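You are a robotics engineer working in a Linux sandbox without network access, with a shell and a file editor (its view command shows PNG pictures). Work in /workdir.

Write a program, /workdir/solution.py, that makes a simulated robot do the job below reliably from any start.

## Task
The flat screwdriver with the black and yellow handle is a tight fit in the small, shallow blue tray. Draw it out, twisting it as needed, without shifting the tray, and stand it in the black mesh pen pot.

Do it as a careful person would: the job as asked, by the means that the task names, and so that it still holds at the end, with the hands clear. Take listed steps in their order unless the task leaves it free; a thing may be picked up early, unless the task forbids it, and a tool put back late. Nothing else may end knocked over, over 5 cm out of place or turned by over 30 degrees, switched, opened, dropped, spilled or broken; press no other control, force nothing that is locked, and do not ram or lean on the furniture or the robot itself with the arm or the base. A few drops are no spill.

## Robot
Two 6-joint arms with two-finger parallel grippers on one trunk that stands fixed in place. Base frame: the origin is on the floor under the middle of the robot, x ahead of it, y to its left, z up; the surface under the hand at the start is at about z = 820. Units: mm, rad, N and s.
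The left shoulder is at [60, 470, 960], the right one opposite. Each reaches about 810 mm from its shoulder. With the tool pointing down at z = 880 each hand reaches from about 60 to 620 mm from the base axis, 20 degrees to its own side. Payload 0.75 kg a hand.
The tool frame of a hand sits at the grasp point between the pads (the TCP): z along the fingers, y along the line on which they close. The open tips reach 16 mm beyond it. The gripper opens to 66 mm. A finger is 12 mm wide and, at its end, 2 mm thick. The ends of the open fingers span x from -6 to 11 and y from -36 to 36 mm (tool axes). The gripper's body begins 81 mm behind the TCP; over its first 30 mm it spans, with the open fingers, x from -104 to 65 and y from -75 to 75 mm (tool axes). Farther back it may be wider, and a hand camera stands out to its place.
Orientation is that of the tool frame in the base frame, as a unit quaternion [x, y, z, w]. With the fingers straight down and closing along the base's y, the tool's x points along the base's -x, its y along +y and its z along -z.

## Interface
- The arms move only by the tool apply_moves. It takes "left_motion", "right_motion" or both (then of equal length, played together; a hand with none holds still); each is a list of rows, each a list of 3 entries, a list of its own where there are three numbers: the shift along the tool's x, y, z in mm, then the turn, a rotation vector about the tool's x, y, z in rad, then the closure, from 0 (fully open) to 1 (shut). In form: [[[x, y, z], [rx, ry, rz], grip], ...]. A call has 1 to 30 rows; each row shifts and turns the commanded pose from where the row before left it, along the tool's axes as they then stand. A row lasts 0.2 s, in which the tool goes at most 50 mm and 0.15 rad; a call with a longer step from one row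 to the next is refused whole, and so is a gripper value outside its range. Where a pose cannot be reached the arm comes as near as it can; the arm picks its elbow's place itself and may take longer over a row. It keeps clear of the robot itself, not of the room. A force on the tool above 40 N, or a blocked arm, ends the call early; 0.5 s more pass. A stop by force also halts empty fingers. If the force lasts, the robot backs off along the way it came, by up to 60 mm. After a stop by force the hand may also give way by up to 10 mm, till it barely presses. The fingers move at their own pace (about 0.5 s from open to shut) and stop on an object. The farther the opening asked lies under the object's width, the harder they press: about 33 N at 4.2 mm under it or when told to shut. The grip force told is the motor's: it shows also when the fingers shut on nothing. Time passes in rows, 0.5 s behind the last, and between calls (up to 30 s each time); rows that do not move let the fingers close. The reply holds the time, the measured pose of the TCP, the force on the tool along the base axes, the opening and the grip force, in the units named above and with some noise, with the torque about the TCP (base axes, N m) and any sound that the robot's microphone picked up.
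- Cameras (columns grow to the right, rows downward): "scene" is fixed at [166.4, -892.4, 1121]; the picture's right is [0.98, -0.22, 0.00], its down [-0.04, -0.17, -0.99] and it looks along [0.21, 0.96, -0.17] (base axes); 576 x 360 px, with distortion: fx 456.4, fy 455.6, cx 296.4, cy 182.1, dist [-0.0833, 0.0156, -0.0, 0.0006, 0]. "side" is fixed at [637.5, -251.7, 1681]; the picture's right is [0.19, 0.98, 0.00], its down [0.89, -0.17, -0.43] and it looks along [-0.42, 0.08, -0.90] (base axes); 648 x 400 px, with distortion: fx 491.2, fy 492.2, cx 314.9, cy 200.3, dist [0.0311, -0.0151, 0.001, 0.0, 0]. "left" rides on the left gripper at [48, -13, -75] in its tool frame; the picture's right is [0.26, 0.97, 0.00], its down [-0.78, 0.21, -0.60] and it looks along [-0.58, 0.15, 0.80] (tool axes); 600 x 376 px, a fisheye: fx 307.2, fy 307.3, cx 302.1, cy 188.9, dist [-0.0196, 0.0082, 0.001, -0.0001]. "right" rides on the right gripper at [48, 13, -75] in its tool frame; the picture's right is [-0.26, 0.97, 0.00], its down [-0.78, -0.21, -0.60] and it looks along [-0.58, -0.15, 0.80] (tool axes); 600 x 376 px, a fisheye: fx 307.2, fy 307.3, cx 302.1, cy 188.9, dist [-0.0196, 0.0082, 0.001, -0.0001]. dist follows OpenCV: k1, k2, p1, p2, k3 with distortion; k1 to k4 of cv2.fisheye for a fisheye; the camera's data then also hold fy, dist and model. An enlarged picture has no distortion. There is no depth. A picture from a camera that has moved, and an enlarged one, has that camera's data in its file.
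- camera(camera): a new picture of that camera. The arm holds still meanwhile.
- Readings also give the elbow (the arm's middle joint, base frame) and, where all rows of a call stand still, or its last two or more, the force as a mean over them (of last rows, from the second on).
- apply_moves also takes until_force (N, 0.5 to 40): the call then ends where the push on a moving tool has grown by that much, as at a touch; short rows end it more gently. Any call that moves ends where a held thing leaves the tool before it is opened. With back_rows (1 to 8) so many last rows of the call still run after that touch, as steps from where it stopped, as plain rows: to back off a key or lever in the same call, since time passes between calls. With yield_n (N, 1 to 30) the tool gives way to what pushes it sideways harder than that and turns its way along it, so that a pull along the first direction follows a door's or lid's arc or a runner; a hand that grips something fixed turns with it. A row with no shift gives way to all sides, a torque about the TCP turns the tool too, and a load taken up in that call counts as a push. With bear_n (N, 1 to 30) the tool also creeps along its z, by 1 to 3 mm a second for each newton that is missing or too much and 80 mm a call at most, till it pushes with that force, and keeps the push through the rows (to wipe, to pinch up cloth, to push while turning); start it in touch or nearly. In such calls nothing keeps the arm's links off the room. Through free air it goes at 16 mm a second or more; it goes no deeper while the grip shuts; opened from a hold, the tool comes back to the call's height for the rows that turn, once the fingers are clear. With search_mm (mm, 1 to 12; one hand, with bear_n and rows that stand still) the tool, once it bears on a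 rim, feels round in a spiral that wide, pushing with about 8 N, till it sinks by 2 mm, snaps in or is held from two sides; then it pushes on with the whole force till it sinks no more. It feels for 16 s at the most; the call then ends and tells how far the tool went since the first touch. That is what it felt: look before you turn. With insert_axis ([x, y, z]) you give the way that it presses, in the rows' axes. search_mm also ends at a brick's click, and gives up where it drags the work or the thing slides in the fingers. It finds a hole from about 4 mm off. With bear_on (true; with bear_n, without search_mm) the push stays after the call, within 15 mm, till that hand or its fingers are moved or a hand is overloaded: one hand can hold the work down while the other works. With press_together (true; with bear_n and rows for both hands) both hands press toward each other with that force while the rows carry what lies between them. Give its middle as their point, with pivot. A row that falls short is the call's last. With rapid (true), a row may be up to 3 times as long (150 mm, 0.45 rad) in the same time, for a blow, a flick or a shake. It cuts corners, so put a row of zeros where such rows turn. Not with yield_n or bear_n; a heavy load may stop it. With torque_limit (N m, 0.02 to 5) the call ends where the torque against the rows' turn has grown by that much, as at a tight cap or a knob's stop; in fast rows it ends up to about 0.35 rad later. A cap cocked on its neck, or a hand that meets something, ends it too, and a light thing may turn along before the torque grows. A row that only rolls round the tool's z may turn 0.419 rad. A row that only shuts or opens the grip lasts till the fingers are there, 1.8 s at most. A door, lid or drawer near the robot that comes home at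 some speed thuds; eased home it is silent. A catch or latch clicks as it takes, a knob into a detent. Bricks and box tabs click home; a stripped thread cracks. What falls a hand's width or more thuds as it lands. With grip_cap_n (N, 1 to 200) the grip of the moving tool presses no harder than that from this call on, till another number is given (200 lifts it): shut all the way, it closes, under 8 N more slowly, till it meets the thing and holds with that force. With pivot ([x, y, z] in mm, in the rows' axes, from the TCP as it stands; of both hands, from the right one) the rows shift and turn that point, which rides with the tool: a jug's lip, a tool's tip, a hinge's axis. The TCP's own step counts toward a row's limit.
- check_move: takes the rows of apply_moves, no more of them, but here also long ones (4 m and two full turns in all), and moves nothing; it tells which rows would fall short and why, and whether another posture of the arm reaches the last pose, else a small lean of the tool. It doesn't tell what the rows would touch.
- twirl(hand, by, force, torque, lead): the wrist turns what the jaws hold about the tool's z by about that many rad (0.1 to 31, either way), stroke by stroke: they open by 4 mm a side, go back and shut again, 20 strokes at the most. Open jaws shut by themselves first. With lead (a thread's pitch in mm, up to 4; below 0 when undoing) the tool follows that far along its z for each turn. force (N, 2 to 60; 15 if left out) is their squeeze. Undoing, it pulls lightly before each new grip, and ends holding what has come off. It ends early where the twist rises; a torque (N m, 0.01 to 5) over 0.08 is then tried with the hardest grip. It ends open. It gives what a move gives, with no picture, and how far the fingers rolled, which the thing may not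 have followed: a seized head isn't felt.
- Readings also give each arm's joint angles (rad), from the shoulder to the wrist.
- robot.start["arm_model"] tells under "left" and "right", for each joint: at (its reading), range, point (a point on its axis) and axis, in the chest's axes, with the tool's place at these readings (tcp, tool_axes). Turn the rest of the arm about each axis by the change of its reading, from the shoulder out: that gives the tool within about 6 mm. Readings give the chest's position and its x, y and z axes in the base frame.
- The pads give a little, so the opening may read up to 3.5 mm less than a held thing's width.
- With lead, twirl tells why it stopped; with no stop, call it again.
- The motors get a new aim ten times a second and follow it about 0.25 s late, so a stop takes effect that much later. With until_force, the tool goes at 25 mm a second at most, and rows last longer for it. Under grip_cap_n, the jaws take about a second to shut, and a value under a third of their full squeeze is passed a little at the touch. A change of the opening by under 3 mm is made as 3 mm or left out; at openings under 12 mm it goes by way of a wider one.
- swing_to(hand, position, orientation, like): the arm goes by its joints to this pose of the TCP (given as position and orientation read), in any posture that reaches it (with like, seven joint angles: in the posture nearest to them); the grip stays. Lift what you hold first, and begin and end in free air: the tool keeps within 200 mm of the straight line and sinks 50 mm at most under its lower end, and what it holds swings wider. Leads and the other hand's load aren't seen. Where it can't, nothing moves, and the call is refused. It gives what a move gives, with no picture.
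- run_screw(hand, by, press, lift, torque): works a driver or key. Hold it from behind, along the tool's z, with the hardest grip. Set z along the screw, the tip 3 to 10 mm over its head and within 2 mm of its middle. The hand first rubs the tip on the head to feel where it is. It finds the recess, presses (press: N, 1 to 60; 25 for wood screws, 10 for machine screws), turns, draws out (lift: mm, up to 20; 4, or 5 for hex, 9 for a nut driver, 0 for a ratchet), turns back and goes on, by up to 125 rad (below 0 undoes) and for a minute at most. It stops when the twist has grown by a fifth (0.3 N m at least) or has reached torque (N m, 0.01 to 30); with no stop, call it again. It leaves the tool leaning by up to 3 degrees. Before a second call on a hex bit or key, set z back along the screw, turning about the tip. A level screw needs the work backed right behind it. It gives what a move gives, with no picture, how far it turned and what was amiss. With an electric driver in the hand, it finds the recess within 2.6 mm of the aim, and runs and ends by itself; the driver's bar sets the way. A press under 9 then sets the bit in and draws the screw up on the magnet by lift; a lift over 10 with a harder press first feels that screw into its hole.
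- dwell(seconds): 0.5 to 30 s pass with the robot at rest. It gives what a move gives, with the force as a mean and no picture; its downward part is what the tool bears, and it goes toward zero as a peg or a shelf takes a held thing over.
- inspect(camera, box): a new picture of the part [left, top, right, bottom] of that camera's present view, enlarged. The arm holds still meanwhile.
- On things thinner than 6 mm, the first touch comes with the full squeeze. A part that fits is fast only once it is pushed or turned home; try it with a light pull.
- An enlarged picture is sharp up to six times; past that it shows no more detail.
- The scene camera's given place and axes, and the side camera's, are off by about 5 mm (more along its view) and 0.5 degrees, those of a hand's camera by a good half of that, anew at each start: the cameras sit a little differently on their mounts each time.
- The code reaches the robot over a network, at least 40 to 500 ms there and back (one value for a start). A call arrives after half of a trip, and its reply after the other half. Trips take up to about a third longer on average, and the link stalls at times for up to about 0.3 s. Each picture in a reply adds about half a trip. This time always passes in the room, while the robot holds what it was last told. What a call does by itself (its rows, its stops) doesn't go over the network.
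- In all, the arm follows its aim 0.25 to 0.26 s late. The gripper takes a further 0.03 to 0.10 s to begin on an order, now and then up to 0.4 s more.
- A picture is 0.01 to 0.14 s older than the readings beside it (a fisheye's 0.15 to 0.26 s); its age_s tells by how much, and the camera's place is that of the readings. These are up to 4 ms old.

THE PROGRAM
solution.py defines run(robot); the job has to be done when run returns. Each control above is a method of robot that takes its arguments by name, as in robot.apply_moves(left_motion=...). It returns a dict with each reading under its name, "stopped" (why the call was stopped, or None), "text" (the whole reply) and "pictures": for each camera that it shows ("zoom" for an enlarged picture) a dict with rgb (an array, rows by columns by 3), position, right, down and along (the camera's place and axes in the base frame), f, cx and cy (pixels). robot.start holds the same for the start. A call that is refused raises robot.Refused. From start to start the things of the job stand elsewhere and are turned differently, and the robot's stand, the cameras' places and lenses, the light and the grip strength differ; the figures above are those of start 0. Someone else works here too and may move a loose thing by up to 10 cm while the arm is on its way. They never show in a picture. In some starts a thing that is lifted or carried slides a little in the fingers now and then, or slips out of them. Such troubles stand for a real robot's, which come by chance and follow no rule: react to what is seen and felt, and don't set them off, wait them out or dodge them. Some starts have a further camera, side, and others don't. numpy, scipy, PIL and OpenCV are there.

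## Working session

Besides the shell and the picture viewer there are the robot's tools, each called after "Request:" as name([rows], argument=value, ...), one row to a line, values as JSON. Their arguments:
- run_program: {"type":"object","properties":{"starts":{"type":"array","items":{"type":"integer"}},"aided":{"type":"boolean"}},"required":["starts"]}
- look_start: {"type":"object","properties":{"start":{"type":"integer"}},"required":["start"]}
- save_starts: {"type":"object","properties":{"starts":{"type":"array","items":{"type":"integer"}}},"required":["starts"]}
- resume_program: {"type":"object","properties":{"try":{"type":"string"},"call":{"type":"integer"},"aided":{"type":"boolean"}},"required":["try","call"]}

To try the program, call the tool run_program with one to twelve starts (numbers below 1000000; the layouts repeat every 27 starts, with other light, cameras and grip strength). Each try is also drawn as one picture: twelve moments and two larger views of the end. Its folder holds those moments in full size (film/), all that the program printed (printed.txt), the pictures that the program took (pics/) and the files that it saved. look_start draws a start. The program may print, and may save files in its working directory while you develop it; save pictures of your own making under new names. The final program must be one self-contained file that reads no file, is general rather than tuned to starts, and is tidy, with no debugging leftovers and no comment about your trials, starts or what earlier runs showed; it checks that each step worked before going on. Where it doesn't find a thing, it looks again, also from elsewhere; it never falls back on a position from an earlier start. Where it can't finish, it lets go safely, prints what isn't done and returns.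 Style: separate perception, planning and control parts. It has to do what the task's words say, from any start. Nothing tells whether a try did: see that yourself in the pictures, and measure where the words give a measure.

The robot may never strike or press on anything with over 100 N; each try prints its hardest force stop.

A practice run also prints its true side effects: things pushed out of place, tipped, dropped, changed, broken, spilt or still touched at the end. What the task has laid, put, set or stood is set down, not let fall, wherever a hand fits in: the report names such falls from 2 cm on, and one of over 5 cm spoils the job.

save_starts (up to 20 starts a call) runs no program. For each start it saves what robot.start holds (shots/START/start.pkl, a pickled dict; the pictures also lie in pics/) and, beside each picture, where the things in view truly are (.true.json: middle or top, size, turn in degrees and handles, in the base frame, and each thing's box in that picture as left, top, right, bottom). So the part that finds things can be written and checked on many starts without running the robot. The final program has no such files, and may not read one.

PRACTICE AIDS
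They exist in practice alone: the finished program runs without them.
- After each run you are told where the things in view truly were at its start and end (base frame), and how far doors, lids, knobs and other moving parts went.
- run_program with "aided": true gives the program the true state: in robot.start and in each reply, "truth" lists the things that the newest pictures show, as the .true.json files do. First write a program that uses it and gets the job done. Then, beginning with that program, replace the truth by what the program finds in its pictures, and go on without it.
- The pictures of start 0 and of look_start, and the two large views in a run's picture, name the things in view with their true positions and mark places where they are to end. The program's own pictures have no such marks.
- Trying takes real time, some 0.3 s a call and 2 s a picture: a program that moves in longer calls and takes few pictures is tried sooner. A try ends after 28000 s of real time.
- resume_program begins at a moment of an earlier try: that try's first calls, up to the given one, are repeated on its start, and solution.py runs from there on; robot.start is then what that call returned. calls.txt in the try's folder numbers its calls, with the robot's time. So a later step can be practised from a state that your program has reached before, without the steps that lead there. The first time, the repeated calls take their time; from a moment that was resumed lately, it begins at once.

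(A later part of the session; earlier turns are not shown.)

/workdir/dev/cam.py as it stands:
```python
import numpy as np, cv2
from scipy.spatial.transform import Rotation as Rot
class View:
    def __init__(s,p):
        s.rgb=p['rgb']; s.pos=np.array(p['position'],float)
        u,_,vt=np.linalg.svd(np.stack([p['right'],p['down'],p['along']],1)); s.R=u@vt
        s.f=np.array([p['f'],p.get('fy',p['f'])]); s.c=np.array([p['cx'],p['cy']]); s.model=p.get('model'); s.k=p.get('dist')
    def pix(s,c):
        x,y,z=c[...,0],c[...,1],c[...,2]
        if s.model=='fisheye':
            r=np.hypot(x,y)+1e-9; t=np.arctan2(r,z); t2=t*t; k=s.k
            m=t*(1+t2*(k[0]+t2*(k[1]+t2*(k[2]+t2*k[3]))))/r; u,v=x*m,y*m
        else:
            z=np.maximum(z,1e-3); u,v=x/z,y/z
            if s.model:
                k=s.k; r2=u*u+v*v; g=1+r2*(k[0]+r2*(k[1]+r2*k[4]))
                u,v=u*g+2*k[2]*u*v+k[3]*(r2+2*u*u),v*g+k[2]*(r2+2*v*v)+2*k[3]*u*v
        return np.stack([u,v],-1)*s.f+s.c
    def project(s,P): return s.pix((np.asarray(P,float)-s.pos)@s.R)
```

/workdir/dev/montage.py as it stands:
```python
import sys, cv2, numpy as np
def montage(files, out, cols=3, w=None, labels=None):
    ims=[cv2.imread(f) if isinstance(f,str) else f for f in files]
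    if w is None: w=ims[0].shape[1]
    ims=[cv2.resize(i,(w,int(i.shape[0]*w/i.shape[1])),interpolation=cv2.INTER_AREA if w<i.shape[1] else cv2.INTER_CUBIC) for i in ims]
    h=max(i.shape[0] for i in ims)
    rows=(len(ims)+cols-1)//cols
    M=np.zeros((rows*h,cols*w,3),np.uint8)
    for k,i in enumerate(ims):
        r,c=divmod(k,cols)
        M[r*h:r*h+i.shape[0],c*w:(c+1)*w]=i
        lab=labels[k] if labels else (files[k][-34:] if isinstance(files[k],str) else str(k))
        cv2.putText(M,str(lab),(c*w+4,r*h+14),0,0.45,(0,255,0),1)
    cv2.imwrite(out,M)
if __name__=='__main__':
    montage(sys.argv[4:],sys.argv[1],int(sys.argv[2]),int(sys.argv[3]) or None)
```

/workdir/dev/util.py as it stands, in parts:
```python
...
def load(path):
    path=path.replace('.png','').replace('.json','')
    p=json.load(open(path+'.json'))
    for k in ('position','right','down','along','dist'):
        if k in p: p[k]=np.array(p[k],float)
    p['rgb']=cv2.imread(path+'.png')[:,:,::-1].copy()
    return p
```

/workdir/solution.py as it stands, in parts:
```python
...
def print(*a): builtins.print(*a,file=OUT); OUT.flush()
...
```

Request:
run_program(starts=[0,1,2,5,7,12,14,16,17,21], aided=true)

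```text
start 0: the program ran to its end; ended at 48 s after 35 calls; force stops 0; side effects: none; picture: runs/008_start0/film.png
truly, at the start (base frame, mm): flat screwdriver middle [443.0, -217.0, 880.0], turned 35.0 degrees; desk pen pot top [380.0, -60.0, 824.0], turned 89.0 degrees; parts tray middle [450.0, -220.0, 845.0], turned 0.0 degrees; pen pot middle [380.0, -60.0, 869.0], turned 89.0 degrees; film roll middle [540.0, -480.0, 990.0], turned 0.0 degrees; tape roll middle [560.0, -80.0, 844.0], turned 0.0 degrees
truly, at the end (base frame, mm): flat screwdriver middle [409.0, -49.0, 930.0], turned -157.0 degrees; desk pen pot top [379.0, -60.0, 824.0], turned 89.0 degrees; parts tray middle [451.0, -221.0, 845.0], turned 0.0 degrees; pen pot middle [379.0, -60.0, 869.0], turned 89.0 degrees; tape roll middle [560.0, -80.0, 844.0], turned 0.0 degrees; earbud box middle [600.0, 550.0, 875.0], turned 100.0 degrees; film roll middle [540.0, -480.0, 990.0], turned 0.0 degrees

start 1: the program ran to its end; ended at 36 s after 35 calls; force stops 0; side effects: none; picture: runs/008_start1/film.png
truly, at the start (base frame, mm): flat screwdriver middle [443.0, -217.0, 880.0], turned 35.0 degrees; desk pen pot top [341.0, 37.0, 824.0], turned 38.0 degrees; parts tray middle [450.0, -220.0, 845.0], turned 0.0 degrees; pen pot middle [341.0, 37.0, 869.0], turned 38.0 degrees; tape roll middle [560.0, -80.0, 844.0], turned 0.0 degrees; film roll middle [540.0, -480.0, 990.0], turned 0.0 degrees; tea box middle [720.0, 100.0, 855.0], turned 70.0 degrees; soap box middle [650.0, 300.0, 850.0], turned 80.0 degrees
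truly, at the end (base frame, mm): flat screwdriver middle [323.0, 3.0, 921.0], turned 62.0 degrees; desk pen pot top [341.0, 37.0, 824.0], turned 38.0 degrees; parts tray middle [449.0, -218.0, 845.0], turned -1.0 degrees; pen pot middle [341.0, 37.0, 869.0], turned 38.0 degrees; tape roll middle [560.0, -80.0, 844.0], turned 0.0 degrees; earbud box middle [600.0, 550.0, 875.0], turned 100.0 degrees

start 2: the program ran to its end; ended at 85 s after 66 calls; force stops 0; side effects: none; picture: runs/008_start2/film.png
truly, at the start (base frame, mm): flat screwdriver middle [543.0, -117.0, 880.0], turned 35.0 degrees; desk pen pot top [562.0, 270.0, 824.0], turned -54.0 degrees; parts tray middle [550.0, -120.0, 845.0], turned 0.0 degrees; pen pot middle [562.0, 270.0, 869.0], turned -54.0 degrees; soap box middle [600.0, -760.0, 850.0], turned 5.0 degrees; tape roll middle [660.0, 20.0, 844.0], turned 0.0 degrees; tea box middle [630.0, -900.0, 855.0], turned -20.0 degrees; film roll middle [640.0, -380.0, 990.0], turned 0.0 degrees; soap box middle [750.0, 400.0, 850.0], turned 80.0 degrees
truly, at the end (base frame, mm): flat screwdriver middle [593.0, 266.0, 930.0], turned 173.0 degrees; desk pen pot top [562.0, 270.0, 824.0], turned -53.0 degrees; parts tray middle [550.0, -120.0, 845.0], turned 0.0 degrees; pen pot middle [562.0, 270.0, 869.0], turned -53.0 degrees; soap box middle [750.0, 400.0, 850.0], turned 80.0 degrees; tape roll middle [660.0, 20.0, 844.0], turned 0.0 degrees; tea box middle [820.0, 200.0, 855.0], turned 70.0 degrees; film roll middle [640.0, -380.0, 990.0], turned 0.0 degrees

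start 5: the program ran to its end; ended at 70 s after 66 calls; force stops 0; side effects: none; picture: runs/008_start5/film.png
truly, at the start (base frame, mm): flat screwdriver middle [493.0, -117.0, 880.0], turned 35.0 degrees; desk pen pot top [419.0, 321.0, 824.0], turned -135.0 degrees; parts tray middle [500.0, -120.0, 845.0], turned 0.0 degrees; pen pot middle [419.0, 321.0, 869.0], turned -135.0 degrees; tape roll middle [610.0, 20.0, 844.0], turned 0.0 degrees; film roll middle [590.0, -380.0, 990.0], turned 0.0 degrees; soap box middle [700.0, 400.0, 850.0], turned 80.0 degrees
truly, at the end (base frame, mm): flat screwdriver middle [383.0, 314.0, 917.0], turned -2.0 degrees; desk pen pot top [419.0, 321.0, 824.0], turned -135.0 degrees; parts tray middle [496.0, -116.0, 845.0], turned -2.0 degrees; pen pot middle [419.0, 321.0, 869.0], turned -135.0 degrees; film roll middle [590.0, -380.0, 990.0], turned 0.0 degrees; soap box middle [700.0, 400.0, 850.0], turned 80.0 degrees; tape roll middle [610.0, 20.0, 844.0], turned 0.0 degrees

start 7: the program ran to its end; ended at 74 s after 66 calls; force stops 0; side effects: none; picture: runs/008_start7/film.png
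truly, at the start (base frame, mm): flat screwdriver middle [493.0, -167.0, 880.0], turned 35.0 degrees; desk pen pot top [428.0, 120.0, 824.0], turned 29.0 degrees; parts tray middle [500.0, -170.0, 845.0], turned 0.0 degrees; pen pot middle [428.0, 120.0, 869.0], turned 29.0 degrees; soap box middle [550.0, -810.0, 850.0], turned 5.0 degrees; tape roll middle [610.0, -30.0, 844.0], turned 0.0 degrees; tea box middle [580.0, -950.0, 855.0], turned -20.0 degrees; film roll middle [590.0, -430.0, 990.0], turned 0.0 degrees
truly, at the end (base frame, mm): flat screwdriver middle [390.0, 119.0, 919.0], turned -12.0 degrees; desk pen pot top [428.0, 120.0, 824.0], turned 30.0 degrees; parts tray middle [500.0, -170.0, 845.0], turned 0.0 degrees; pen pot middle [428.0, 120.0, 869.0], turned 30.0 degrees; film roll middle [590.0, -430.0, 990.0], turned 0.0 degrees; tape roll middle [610.0, -30.0, 844.0], turned 0.0 degrees

start 12: the program ran to its end; ended at 65 s after 66 calls; force stops 0; side effects: kept flat screwdriver is still touched; picture: runs/008_start12/film.png
truly, at the start (base frame, mm): flat screwdriver middle [443.0, -217.0, 880.0], turned 35.0 degrees; desk pen pot top [503.0, 185.0, 824.0], turned -32.0 degrees; parts tray middle [450.0, -220.0, 845.0], turned 0.0 degrees; pen pot middle [503.0, 185.0, 869.0], turned -32.0 degrees; tape roll middle [560.0, -80.0, 844.0], turned 0.0 degrees; film roll middle [540.0, -480.0, 990.0], turned 0.0 degrees; soap box middle [650.0, 300.0, 850.0], turned 80.0 degrees; tea box middle [720.0, 100.0, 855.0], turned 70.0 degrees
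truly, at the end (base frame, mm): flat screwdriver middle [477.0, 211.0, 917.0], turned -21.0 degrees; desk pen pot top [503.0, 185.0, 824.0], turned -30.0 degrees; parts tray middle [450.0, -220.0, 845.0], turned 0.0 degrees; pen pot middle [503.0, 185.0, 869.0], turned -30.0 degrees; soap box middle [650.0, 300.0, 850.0], turned 80.0 degrees; film roll middle [540.0, -480.0, 990.0], turned 0.0 degrees; tea box middle [720.0, 100.0, 855.0], turned 70.0 degrees; tape roll middle [560.0, -80.0, 844.0], turned 0.0 degrees; earbud box middle [600.0, 550.0, 875.0], turned 100.0 degrees

start 14: the program ran to its end; ended at 67 s after 66 calls; force stops 0; side effects: none; picture: runs/008_start14/film.png
truly, at the start (base frame, mm): flat screwdriver middle [443.0, -167.0, 880.0], turned 35.0 degrees; desk pen pot top [526.0, 134.0, 824.0], turned 120.0 degrees; parts tray middle [450.0, -170.0, 845.0], turned 0.0 degrees; pen pot middle [526.0, 134.0, 869.0], turned 120.0 degrees; tape roll middle [560.0, -30.0, 844.0], turned 0.0 degrees; film roll middle [540.0, -430.0, 990.0], turned 0.0 degrees; soap box middle [650.0, 350.0, 850.0], turned 80.0 degrees; tea box middle [720.0, 150.0, 855.0], turned 70.0 degrees
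truly, at the end (base frame, mm): flat screwdriver middle [492.0, 136.0, 917.0], turned -16.0 degrees; desk pen pot top [529.0, 134.0, 824.0], turned 120.0 degrees; parts tray middle [450.0, -169.0, 845.0], turned 0.0 degrees; pen pot middle [529.0, 134.0, 869.0], turned 120.0 degrees; tape roll middle [560.0, -30.0, 844.0], turned 0.0 degrees; film roll middle [540.0, -430.0, 990.0], turned 0.0 degrees; tea box middle [720.0, 150.0, 855.0], turned 70.0 degrees; soap box middle [650.0, 350.0, 850.0], turned 80.0 degrees

start 16: the program ran to its end; ended at 40 s after 35 calls; force stops 0; side effects: none; picture: runs/008_start16/film.png
truly, at the start (base frame, mm): flat screwdriver middle [443.0, -167.0, 880.0], turned 35.0 degrees; desk pen pot top [275.0, 107.0, 824.0], turned -42.0 degrees; parts tray middle [450.0, -170.0, 845.0], turned 0.0 degrees; pen pot middle [275.0, 107.0, 869.0], turned -42.0 degrees; film roll middle [540.0, -429.0, 990.0], turned -1.0 degrees; tape roll middle [560.0, -30.0, 844.0], turned 0.0 degrees; soap box middle [650.0, 350.0, 850.0], turned 80.0 degrees; tea box middle [720.0, 150.0, 855.0], turned 70.0 degrees
truly, at the end (base frame, mm): flat screwdriver middle [248.0, 81.0, 917.0], turned 32.0 degrees; desk pen pot top [274.0, 106.0, 824.0], turned -41.0 degrees; parts tray middle [450.0, -170.0, 845.0], turned 0.0 degrees; pen pot middle [274.0, 106.0, 869.0], turned -41.0 degrees; tape roll middle [560.0, -30.0, 844.0], turned 0.0 degrees; earbud box middle [600.0, 600.0, 875.0], turned 100.0 degrees

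start 17: the program ran to its end; ended at 87 s after 66 calls; force stops 0; side effects: none; picture: runs/008_start17/film.png
truly, at the start (base frame, mm): flat screwdriver middle [543.0, -167.0, 880.0], turned 35.0 degrees; desk pen pot top [542.0, 60.0, 824.0], turned -87.0 degrees; parts tray middle [550.0, -170.0, 845.0], turned 0.0 degrees; pen pot middle [542.0, 60.0, 869.0], turned -87.0 degrees; tape roll middle [660.0, -30.0, 844.0], turned 0.0 degrees; film roll middle [640.0, -430.0, 990.0], turned 0.0 degrees
truly, at the end (base frame, mm): flat screwdriver middle [521.0, 86.0, 918.0], turned -33.0 degrees; desk pen pot top [542.0, 60.0, 824.0], turned -87.0 degrees; parts tray middle [551.0, -172.0, 845.0], turned 1.0 degrees; pen pot middle [542.0, 60.0, 869.0], turned -87.0 degrees; tape roll middle [660.0, -30.0, 844.0], turned 0.0 degrees; tea box middle [820.0, 150.0, 855.0], turned 70.0 degrees; film roll middle [640.0, -430.0, 990.0], turned 0.0 degrees; soap box middle [750.0, 350.0, 850.0], turned 80.0 degrees

start 21: the program ran to its end; ended at 88 s after 66 calls; force stops 0; side effects: none; picture: runs/008_start21/film.png
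truly, at the start (base frame, mm): flat screwdriver middle [493.0, -217.0, 880.0], turned 35.0 degrees; desk pen pot top [407.0, 213.0, 824.0], turned -94.0 degrees; parts tray middle [500.0, -220.0, 845.0], turned 0.0 degrees; pen pot middle [407.0, 213.0, 869.0], turned -94.0 degrees; soap box middle [550.0, -860.0, 850.0], turned 5.0 degrees; film roll middle [589.0, -484.0, 990.0], turned 3.0 degrees; tape roll middle [610.0, -80.0, 844.0], turned 0.0 degrees; tea box middle [580.0, -1000.0, 855.0], turned -20.0 degrees; soap box middle [700.0, 300.0, 850.0], turned 80.0 degrees
truly, at the end (base frame, mm): flat screwdriver middle [372.0, 198.0, 917.0], turned 5.0 degrees; desk pen pot top [406.0, 212.0, 824.0], turned -96.0 degrees; parts tray middle [500.0, -220.0, 845.0], turned 0.0 degrees; pen pot middle [406.0, 212.0, 869.0], turned -96.0 degrees; film roll middle [589.0, -484.0, 990.0], turned 3.0 degrees; soap box middle [700.0, 300.0, 850.0], turned 80.0 degrees; tape roll middle [610.0, -80.0, 844.0], turned 0.0 degrees
```

```bash
cd /workdir && tail -n 44 runs/008_start5/trace.txt | cut -c1-210; python3 dev/traycal.py runs/008_start*/log.pkl | awk 'NR%4==2 || NR%4==0'; python3 - <<'E'
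import sys,pickle; sys.path.insert(0,'dev')
from montage import montage
ims=[];L=[]
for s in (5,12,17):
    for e in pickle.load(open(f'runs/008_start{s}/log.pkl','rb')):
        if e['tag'] in ('tapp','pot') or (e['tag'] in ('survey','end') and e['cam'] in('left','right')):
            ims.append(e['pic']['rgb'][:,:,::-1].copy()); L.append(f"{s} {e['tag']}")
    ims.append(ims[-1]*0);L.append('')
montage(ims,'dev/m1.png',6,330,L)
E
```

```text
left t 2.8 cmd [ 228.3  313.2 1160. ] err [1.5 0.2 0.2] q [ 42.7 -21.   91.9   0.  109.3   0.1] dq [-0.29, 0.24, -0.17, 0.0, 0.13, 0.11] F [ 7.7 -5.7  9.4] open 65.9 stop None
right t 5.5 cmd [ 189.3 -279.8 1160. ] err [1.9 1.3 1.2] q [ 55.5 -21.3  91.9   0.  108.7   0.1] dq [-0.29, -0.05, -0.17, -0.0, -0.5, 0.11] F [7.4 8.9 9.6] open 65.9 stop None
right t 6.7 cmd [ 235.9 -321.8 1160. ] err [-0.5  1.2  0.2] q [ 40.1 -21.4  92.2   0.3 108.9  -0.2] dq [0.0, -0.16, 0.12, 0.29, -0.27, -0.17] F [ 9.1  7.9 10.5] open 65.9 stop None
left t 8.4 cmd [ 229.1  314.1 1160. ] err [ 0.  -0.5 -0.1] q [ 42.7 -21.1  92.    0.  109.3   0.1] dq [-0.0, 0.18, -0.06, 0.0, 0.13, 0.11] F [ 1.9 -2.1  1.2] open 65.9 stop None
left t 10.1 cmd [ 288.9  447.  1160. ] err [-0.1  0.4 -1.1] q [  5.3 -21.2  92.3   0.4 109.2  -0.6] dq [-0.4, 0.07, 0.23, 0.4, 0.01, -0.57] F [ 7.2 -1.9 10.7] open 65.9 stop None
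right t 12.4 cmd [ 391.4 -188.1 1014. ] err [-1.5 -1.6  9.1] q [40.8  4.4 93.2 -1.  67.   5.9] dq [-0.31, -0.93, -0.29, 0.75, 0.74, -0.69] F [-1.2 -2.   3. ] open 53.1 stop None
right t 13.8 cmd [ 416.  -170.9  949. ] err [-1.2  2.4 10.3] q [40.7 12.8 94.3 -1.  57.2  5.9] dq [0.02, -0.95, -0.49, 0.78, 0.62, -0.54] F [3.1 3.2 7.8] open 53.1 stop None
right t 15.0 cmd [ 438.9 -154.9  912. ] err [-4.3 -1.1  4.3] q [40.3 20.3 91.5 -1.  53.6  5.6] dq [-0.03, -0.83, 0.4, 0.75, 0.71, -0.55] F [-13.6 -10.5  -0.5] open 53.1 stop None
right t 16.6 cmd [ 448.8 -148.   884. ] err [-3.8 -0.3  4.4] q [40.2 24.5 90.4 -1.  50.4  5.5] dq [0.06, -0.83, 0.38, 0.78, 0.74, -0.62] F [-14.1 -11.5   0.5] open 53.1 stop None
right t 18.1 cmd [ 448.8 -148.   884. ] err [-2.4 -0.3  4.7] q [40.1 24.6 90.3 -1.2 50.1  5.4] dq [-0.06, -0.77, 0.26, 0.55, 0.39, -0.74] F [-13.1 -11.    0.9] open 32.3 stop None
right t 20.5 cmd [ 448.8 -148.  1004. ] err [ -2.4  -0.2 -18. ] q [40.1 20.6 76.8 -0.9 69.8  5.2] dq [-0.06, 1.51, 0.73, 0.5, -0.12, -0.26] F [ -1.7  -0.6 -10.6] open 32.3 stop None
right t 22.9 cmd [370.  30. 970.] err [-1.  -1.2  4.4] q [ 64.2  45.1  38.8 -17.8  87.   63.2] dq [0.02, -0.87, 0.87, 0.14, -0.29, -0.47] F [-15.  -32.   -9.9] open 32.3 stop None
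right t 25.7 cmd [370.  30. 870.] err [1.  1.7 9.5] q [ 64.1  47.   53.4 -18.8  70.9  69. ] dq [-0.09, -0.57, -0.74, 0.29, 0.52, -0.43] F [4.2 6.1 5.5] open 32.2 stop None
{'name': 'flat screwdriver', 'centre': [419.0, 42.0, 879.0], 'size': [214.0, 34.0, 31.0], 'yaw': -2.0, 'tilt': 18, 'foot_top_z': [847.0, 910.0], 'handles': [[359.0, 45.0, 871.0]]}
right t 26.9 cmd [370.  30. 850.] err [1.  1.4 8.9] q [ 64.1  48.2  55.1 -19.2  68.3  70. ] dq [-0.09, -0.6, -0.6, 0.25, 0.6, -0.39] F [ 0.2 -1.7  3.9] open 32.2 stop None
{'name': 'flat screwdriver', 'centre': [419.0, 42.0, 857.0], 'size': [214.0, 34.0, 31.0], 'yaw': -2.0, 'tilt': 17, 'foot_top_z': [826.0, 889.0], 'handles': [[359.0, 44.0, 850.0]]}
right t 28.0 cmd [370.  30. 840.] err [1.3 2.1 9.7] q [ 64.1  48.8  55.8 -19.4  66.9  70.5] dq [-0.09, -0.66, -0.56, 0.21, 0.48, -0.42] F [3.8 5.5 5.5] open 32.2 stop None
{'name': 'flat screwdriver', 'centre': [419.0, 43.0, 849.0], 'size': [214.0, 34.0, 31.0], 'yaw': -2.0, 'tilt': 18, 'foot_top_z': [817.0, 880.0], 'handles': [[359.0, 45.0, 841.0]]}
right t 29.0 cmd [370.  30. 835.] err [1.2 2.  9. ] q [ 64.1  49.3  56.  -19.5  66.4  70.7] dq [-0.09, -0.57, -0.68, 0.25, 0.58, -0.43] F [4.1 7.9 6.9] open 32.3 stop None
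{'name': 'flat screwdriver', 'centre': [419.0, 43.0, 842.0], 'size': [214.0, 34.0, 31.0], 'yaw': -2.0, 'tilt': 17, 'foot_top_z': [813.0, 871.0], 'handles': [[359.0, 45.0, 836.0]]}
right t 30.0 cmd [370.  30. 830.] err [ 2.2  2.2 13. ] q [ 64.1  49.3  56.2 -19.8  65.9  70.9] dq [-0.09, -0.95, -0.71, 0.0, 0.67, -0.5] F [2.6 4.8 6.7] open 32.1 stop None
{'name': 'flat screwdriver', 'centre': [420.0, 44.0, 839.0], 'size': [214.0, 34.0, 31.0], 'yaw': -2.0, 'tilt': 15, 'foot_top_z': [814.0, 865.0], 'handles': [[360.0, 46.0, 835.0]]}
right t 31.8 cmd [370.  30. 830.] err [ 2.   2.2 10.5] q [ 64.1  49.4  56.5 -19.8  65.5  71.1] dq [-0.09, -0.84, -0.42, 0.0, 0.27, -0.27] F [2.8 4.8 5.1] open 53.1 stop None
right t 33.4 cmd [370.  30. 970.] err [  0.   -1.2 -21.3] q [ 64.2  47.5  39.  -18.2  86.6  63.8] dq [0.02, 1.54, 1.1, -0.26, -0.69, 0.16] F [-1.9 -4.2 -9.9] open 53.1 stop None
{'name': 'flat screwdriver', 'centre': [421.0, 42.0, 835.0], 'size': [214.0, 34.0, 31.0], 'yaw': -2.0, 'tilt': 22, 'foot_top_z': [814.0, 856.0], 'handles': [[361.0, 44.0, 835.0]]}
right t 36.8 cmd [ 160.  -262.9 1160. ] err [2.3 1.8 0.8] q [ 64.4 -21.   91.7  -0.6 108.9   0.5] dq [0.17, 0.24, -0.4, -0.57, -0.27, 0.52] F [ 5.8 10.7  9.2] open 53.1 stop None
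right t 38.9 cmd [ 279.7 -402.  1160. ] err [ 2.  -1.9 -0.8] q [ 15.9 -21.   92.    1.  109.1  -1.5] dq [-1.26, 0.24, -0.06, 0.97, -0.1, -1.49] F [11.6  5.   9.4] open 53.1 stop None
{'name': 'flat screwdriver', 'centre': [421.0, 42.0, 835.0], 'size': [214.0, 34.0, 31.0], 'yaw': -2.0, 'tilt': 22, 'foot_top_z': [814.0, 856.0], 'handles': [[361.0, 44.0, 835.0]]}
left t 43.4 cmd [297.1  46.3 969. ] err [-0.5  4.1  0.8] q [ 68.1  20.1  82.2 -19.6  71.1  71.5] dq [-0.04, -0.35, 0.45, -0.21, 0.62, -0.02] F [-4.7 13.7 -1.9] open 53.1 stop None
left t 44.8 cmd [327.1  45.3 904. ] err [-1.4 -1.   6.5] q [ 65.1  26.1  84.6 -20.6  61.4  71.7] dq [0.29, -0.48, -0.24, -0.21, 0.73, 0.03] F [ 1.4 -2.8  5.6] open 53.1 stop None
left t 46.0 cmd [355.   44.3 867. ] err [-2.4  2.5  1.7] q [ 62.   31.5  83.8 -21.1  56.8  70.6] dq [0.17, -0.39, 0.38, -0.22, 0.68, 0.33] F [-7.5 13.9  1.7] open 53.1 stop None
left t 47.6 cmd [367.   43.9 839. ] err [-1.6  1.6  2.2] q [ 60.8  35.2  83.1 -21.7  53.5  70.6] dq [0.19, -0.3, 0.1, -0.22, 0.71, 0.2] F [-8.7 13.3  2. ] open 53.1 stop None
left t 49.2 cmd [367.   43.9 839. ] err [-1.1  1.   1.8] q [ 60.8  35.2  83.  -21.7  53.3  70.6] dq [0.19, -0.3, 0.04, -0.22, 0.48, 0.2] F [-5.8  9.5  2.1] open 31.5 stop None
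left t 51.7 cmd [367.   43.9 959. ] err [ -0.7   1.6 -20.8] q [ 60.7  29.5  72.9 -18.4  70.3  63.6] dq [0.07, 2.11, 0.26, -0.31, 0.11, 0.29] F [ 1.2 -0.2 -8.6] open 31.5 stop None
left t 57.9 cmd [ 419.  321. 1132.] err [ 0.3 -3.  -3.8] q [ 42.9 -22.1 123.9 -72.1  44.5 -94.1] dq [0.42, 0.73, -0.36, 0.85, 0.53, 0.19] F [ 8.6 -8.3  2.6] open 31.5 stop None
tip [  3.2   7.3 146.1] {'name': 'flat screwdriver', 'centre': [424.0, 323.0, 1073.0], 'size': [214.0, 34.0, 31.0], 'yaw': 106.0, 'tilt': 89, 'foot_top_z': [965.0, 1181.0], 'handles': [[425.0, 320.0, 1133.0]]}
left t 59.6 cmd [ 415.8  313.7 1102. ] err [-1.3  2.2  5.7] q [ 44.3 -21.5 128.  -78.2  44.5 -85.4] dq [-0.06, -0.74, -0.46, 1.04, 0.31, -0.61] F [1.  0.2 5.9] open 31.5 stop None
tip [ -0.8   2.5 125.1] {'name': 'flat screwdriver', 'centre': [420.0, 320.0, 1052.0], 'size': [214.0, 34.0, 31.0], 'yaw': 80.0, 'tilt': 90, 'foot_top_z': [945.0, 1160.0], 'handles': [[421.0, 318.0, 1113.0]]}
left t 62.0 cmd [ 416.5  311.2 1042. ] err [-1.1  0.8  6.5] q [ 44.8 -15.7 135.5 -91.9  44.  -66.2] dq [0.16, -0.83, -0.45, 1.2, 0.41, -0.67] F [ 0.5 -1.1  5.5] open 31.5 stop None
tip [ 3.  -0.4 67.1] {'name': 'flat screwdriver', 'centre': [422.0, 317.0, 994.0], 'size': [214.0, 34.0, 31.0], 'yaw': 75.0, 'tilt': 90, 'foot_top_z': [886.0, 1101.0], 'handles': [[422.0, 315.0, 1054.0]]}
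left t 63.8 cmd [413.5 311.6 995. ] err [ 0.1 -0.3  5.8] q [  45.    -9.6  140.6 -103.    45.2  -50.5] dq [-0.11, -0.92, -0.48, 1.14, -0.44, -0.82] F [2.  0.3 5.8] open 31.5 stop None
left t 65.2 cmd [413.5 311.6 980. ] err [-0.4 -0.3  5.3] q [  45.1   -7.1  142.  -106.5   46.2  -45.4] dq [0.0, -0.98, -0.29, 1.12, -0.5, -0.73] F [ 2.3 -0.4  5.3] open 31.5 stop None
left t 67.2 cmd [413.5 311.6 980. ] err [-0.6  0.2  5.3] q [  45.1   -7.2  141.9 -106.2   46.3  -45.8] dq [0.0, -1.09, -0.34, 1.4, -0.38, -1.13] F [-1.7 -0.3 -1. ] open 65.9 stop None
left t 69.9 cmd [ 329.   308.  1010.8] err [ 1.3 -2.3  0.2] q [ 64.3 -20.  147.8 -87.5  59.8 -57.2] dq [-0.12, 0.51, -0.21, -0.56, -0.11, 0.25] F [ 8.1 -9.4 -3.4] open 65.9 stop None
uns/008_start0/log.pkl cam [-1.  -2.6  1.8] rot(tool) [-2.6 -0.8  4.6] tcp err [-0.9 -3.   1.8] 84 0.24
uns/008_start0/log.pkl cam [-1.3 -2.7  2.3] rot(tool) [-2.5 -0.7  4.9] tcp err [-1.  -3.5  2.2] 73 0.23
uns/008_start1/log.pkl cam [-2.8  2.4  2.3] rot(tool) [-0.4 -3.   5. ] tcp err [0.9 0.2 5.4] 81 0.23
uns/008_start1/log.pkl cam [-3.   2.8  3. ] rot(tool) [-0.5 -2.7  5.1] tcp err [0.4 0.6 5.7] 77 0.21
ns/008_start12/log.pkl cam [  0.4 -10.1   3.7] rot(tool) [ 0.6  0.8 -2.2] tcp err [-0.5 -9.4  3. ] 88 0.23
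ns/008_start12/log.pkl cam [ 2.2 -8.8  0.6] rot(tool) [ 0.   1.1 -2.6] tcp err [ 0.4 -7.5 -0.6] 86 0.23
ns/008_start14/log.pkl cam [-4.2  0.9  8.9] rot(tool) [-0.1 -1.4 -0.2] tcp err [-3.2  2.  10.5] 88 0.25
ns/008_start14/log.pkl cam [-3.6  2.6  3.3] rot(tool) [-0.6 -1.4  0. ] tcp err [-2.7  4.   4.8] 76 0.23
ns/008_start16/log.pkl cam [ 1.3 -5.2 -1.5] rot(tool) [-0.7  1.1  0.8] tcp err [ 0.1 -5.7 -3. ] 90 0.24
ns/008_start16/log.pkl cam [-0.  -5.  -2.4] rot(tool) [-0.9  1.1  0.9] tcp err [-1.3 -5.4 -3.9] 87 0.25
ns/008_start17/log.pkl cam [ 1.6 -9.1  1.2] rot(tool) [-2.3  0.2  0.6] tcp err [ 0.  -7.2  0.5] 88 0.24
ns/008_start17/log.pkl cam [ 1.9 -9.5  1.9] rot(tool) [-2.6  0.4  0.9] tcp err [-0.  -7.6  0.9] 97 0.26
uns/008_start2/log.pkl cam [ 1.1 -3.6 -5.8] rot(tool) [-1.3 -1.4  1.1] tcp err [ 1.7 -2.2 -4.5] 80 0.23
uns/008_start2/log.pkl cam [ 0.9 -2.4 -4.4] rot(tool) [-1.2 -1.1  0.9] tcp err [ 1.3 -1.2 -3.5] 85 0.38
ns/008_start21/log.pkl cam [ 2.7  3.2 -8.3] rot(tool) [-0.9 -1.4  1.2] tcp err [ 3.6  4.1 -7. ] 88 0.27
ns/008_start21/log.pkl cam [ 2.   3.8 -7.6] rot(tool) [-0.7 -1.2  1.3] tcp err [ 2.9  4.2 -6.4] 87 0.28
uns/008_start5/log.pkl cam [-4.6 -2.1 -3.2] rot(tool) [ 0.9 -3.7 -4.6] tcp err [-2.6  2.8  1.7] 92 0.23
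uns/008_start5/log.pkl cam [-4.9  1.8 -1.3] rot(tool) [ 0.9 -2.8 -4.9] tcp err [-3.6  6.6  2.5] 78 0.26
uns/008_start7/log.pkl cam [-1.   1.7 -4.4] rot(tool) [-0.4 -1.   0.5] tcp err [-0.3  2.4 -3.3] 78 0.22
uns/008_start7/log.pkl cam [-1.5  4.8 -1.5] rot(tool) [-0.1 -0.   0.6] tcp err [-1.4  4.4 -1.5] 73 0.24
```

View /workdir/dev/m1.png

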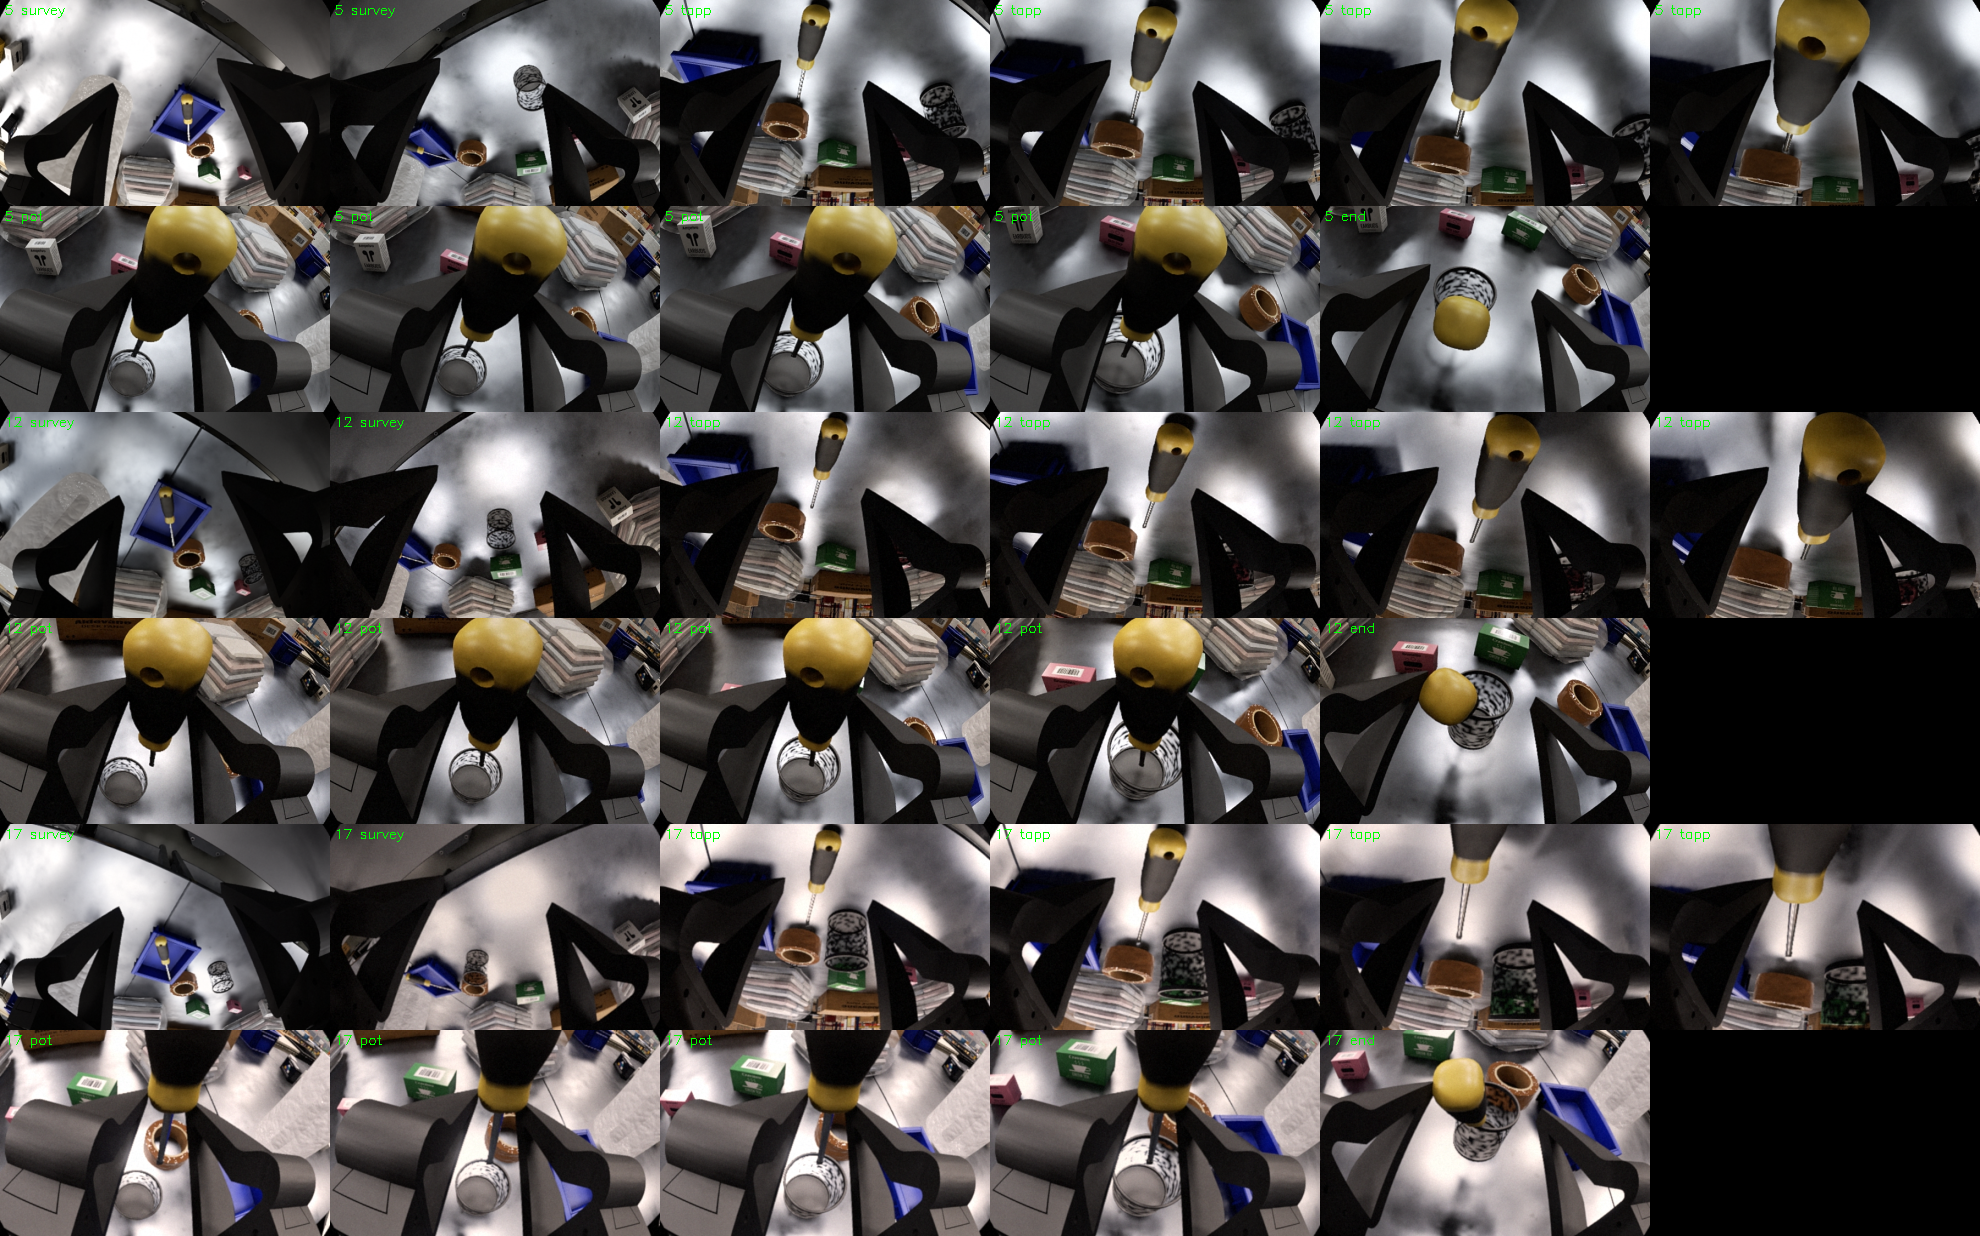

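```bash
cd /workdir && python3 - <<'E'
import sys,pickle,glob,os; sys.path.insert(0,'dev')
from cam import *; from montage import montage
for e in pickle.load(open(f'runs/008_start17/log.pkl','rb')):
    if e['tag'] in('tapp','laid','table'): print(e['tag'],e['p'],e['truth'].get('flat screwdriver'))
def yellow(rgb):
    im=rgb.astype(np.float32); r,g,b=im[...,0],im[...,1],im[...,2]
    sat=(np.minimum(r,g)-b)/(np.maximum(r,g)+10); hue=(g-b)/(r-b+1e-3).clip(1e-3)
    return sat,hue
ims=[]
H=[]
for f in sorted(glob.glob('runs/00[68]_start*/log.pkl')):
    L=pickle.load(open(f,'rb'))
    row=[]
    for tag,k in (('app',1),('app',3),('pot',0)):
        e=[e for e in L if e['tag']==tag][k]; s,h=yellow(e['pic']['rgb'])
        m=(s>0.25)&(h>0.6)
        row.append(np.percentile(s[m],[10,50,90]).round(2).tolist()+np.percentile(h[m],[10,50,90]).round(2).tolist())
        if len(ims)<24 and tag!='x' and k!=3:
            ims.append(e['pic']['rgb'][:,:,::-1].copy()); ims.append(np.dstack([0*s,np.clip((h-.4)/.6,0,1)*(s>.1),np.clip(s/.6,0,1)]).__mul__(255).astype(np.uint8))
    print(f[5:16],row)
montage(ims,'dev/m1.png',4,480)
E
```

```text
laid [399.  -19.3 948.9] {'name': 'flat screwdriver', 'centre': [463.0, -18.0, 835.0], 'size': [214.0, 34.0, 31.0], 'yaw': -1.0, 'tilt': 0, 'foot_top_z': [820.0, 851.0], 'handles': [[403.0, -18.0, 835.0]]}
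table [ 277.8 -401.3 1160.4] {'name': 'flat screwdriver', 'centre': [463.0, -18.0, 835.0], 'size': [214.0, 34.0, 31.0], 'yaw': -1.0, 'tilt': 0, 'foot_top_z': [820.0, 851.0], 'handles': [[403.0, -18.0, 835.0]]}
table [ 277.8 -401.3 1160.4] {'name': 'flat screwdriver', 'centre': [463.0, -18.0, 835.0], 'size': [214.0, 34.0, 31.0], 'yaw': -1.0, 'tilt': 0, 'foot_top_z': [820.0, 851.0], 'handles': [[403.0, -18.0, 835.0]]}
tapp [339.2 -13.2 972.9] {'name': 'flat screwdriver', 'centre': [463.0, -18.0, 835.0], 'size': [214.0, 34.0, 31.0], 'yaw': -1.0, 'tilt': 0, 'foot_top_z': [820.0, 851.0], 'handles': [[403.0, -18.0, 835.0]]}
tapp [368.5 -17.4 912.2] {'name': 'flat screwdriver', 'centre': [463.0, -18.0, 835.0], 'size': [214.0, 34.0, 31.0], 'yaw': -1.0, 'tilt': 0, 'foot_top_z': [820.0, 851.0], 'handles': [[403.0, -18.0, 835.0]]}
tapp [395.4 -15.5 870.8] {'name': 'flat screwdriver', 'centre': [408.0, -32.0, 835.0], 'size': [214.0, 34.0, 31.0], 'yaw': 0.0, 'tilt': 0, 'foot_top_z': [820.0, 851.0], 'handles': [[348.0, -32.0, 835.0]]}
tapp [406.8 -17.2 844.1] {'name': 'flat screwdriver', 'centre': [408.0, -32.0, 835.0], 'size': [214.0, 34.0, 31.0], 'yaw': 1.0, 'tilt': 0, 'foot_top_z': [820.0, 851.0], 'handles': [[348.0, -33.0, 835.0]]}
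006_start10 [[0.31, 0.42, 0.52, 0.67, 0.71, 0.78], [0.31, 0.43, 0.52, 0.66, 0.69, 0.77], [0.32, 0.47, 0.52, 0.67, 0.7, 0.78]]
006_start9/ [[0.29, 0.4, 0.51, 0.64, 0.75, 0.81], [0.31, 0.42, 0.5, 0.7, 0.73, 0.8], [0.35, 0.47, 0.51, 0.69, 0.73, 0.77]]
008_start0/ [[0.31, 0.42, 0.51, 0.68, 0.74, 0.8], [0.33, 0.46, 0.51, 0.68, 0.72, 0.76], [0.32, 0.44, 0.5, 0.7, 0.74, 0.82]]
008_start1/ [[0.28, 0.41, 0.52, 0.67, 0.79, 0.87], [0.31, 0.46, 0.53, 0.73, 0.77, 0.81], [0.3, 0.46, 0.52, 0.75, 0.79, 0.87]]
008_start12 [[0.31, 0.42, 0.52, 0.68, 0.72, 0.79], [0.32, 0.46, 0.53, 0.67, 0.7, 0.73], [0.29, 0.44, 0.51, 0.64, 0.69, 0.74]]
008_start14 [[0.29, 0.41, 0.53, 0.67, 0.78, 0.88], [0.3, 0.45, 0.53, 0.73, 0.76, 0.78], [0.3, 0.46, 0.5, 0.67, 0.71, 0.77]]
008_start16 [[0.3, 0.42, 0.54, 0.7, 0.74, 0.76], [0.31, 0.47, 0.54, 0.69, 0.73, 0.75], [0.3, 0.44, 0.54, 0.7, 0.74, 0.78]]
008_start17 [[0.29, 0.4, 0.49, 0.69, 0.74, 0.79], [0.3, 0.44, 0.49, 0.69, 0.73, 0.75], [0.39, 0.45, 0.48, 0.63, 0.67, 0.69]]
008_start2/ [[0.29, 0.41, 0.5, 0.64, 0.67, 0.72], [0.32, 0.46, 0.51, 0.62, 0.66, 0.68], [0.34, 0.44, 0.49, 0.62, 0.64, 0.66]]
008_start21 [[0.3, 0.43, 0.52, 0.67, 0.71, 0.79], [0.32, 0.48, 0.53, 0.65, 0.68, 0.72], [0.34, 0.47, 0.49, 0.64, 0.67, 0.72]]
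008_start5/ [[0.3, 0.42, 0.5, 0.66, 0.72, 0.76], [0.3, 0.44, 0.51, 0.67, 0.69, 0.72], [0.31, 0.46, 0.52, 0.7, 0.73, 0.81]]
008_start7/ [[0.3, 0.43, 0.54, 0.69, 0.75, 0.85], [0.31, 0.48, 0.55, 0.69, 0.73, 0.77], [0.3, 0.45, 0.51, 0.62, 0.65, 0.71]]
```

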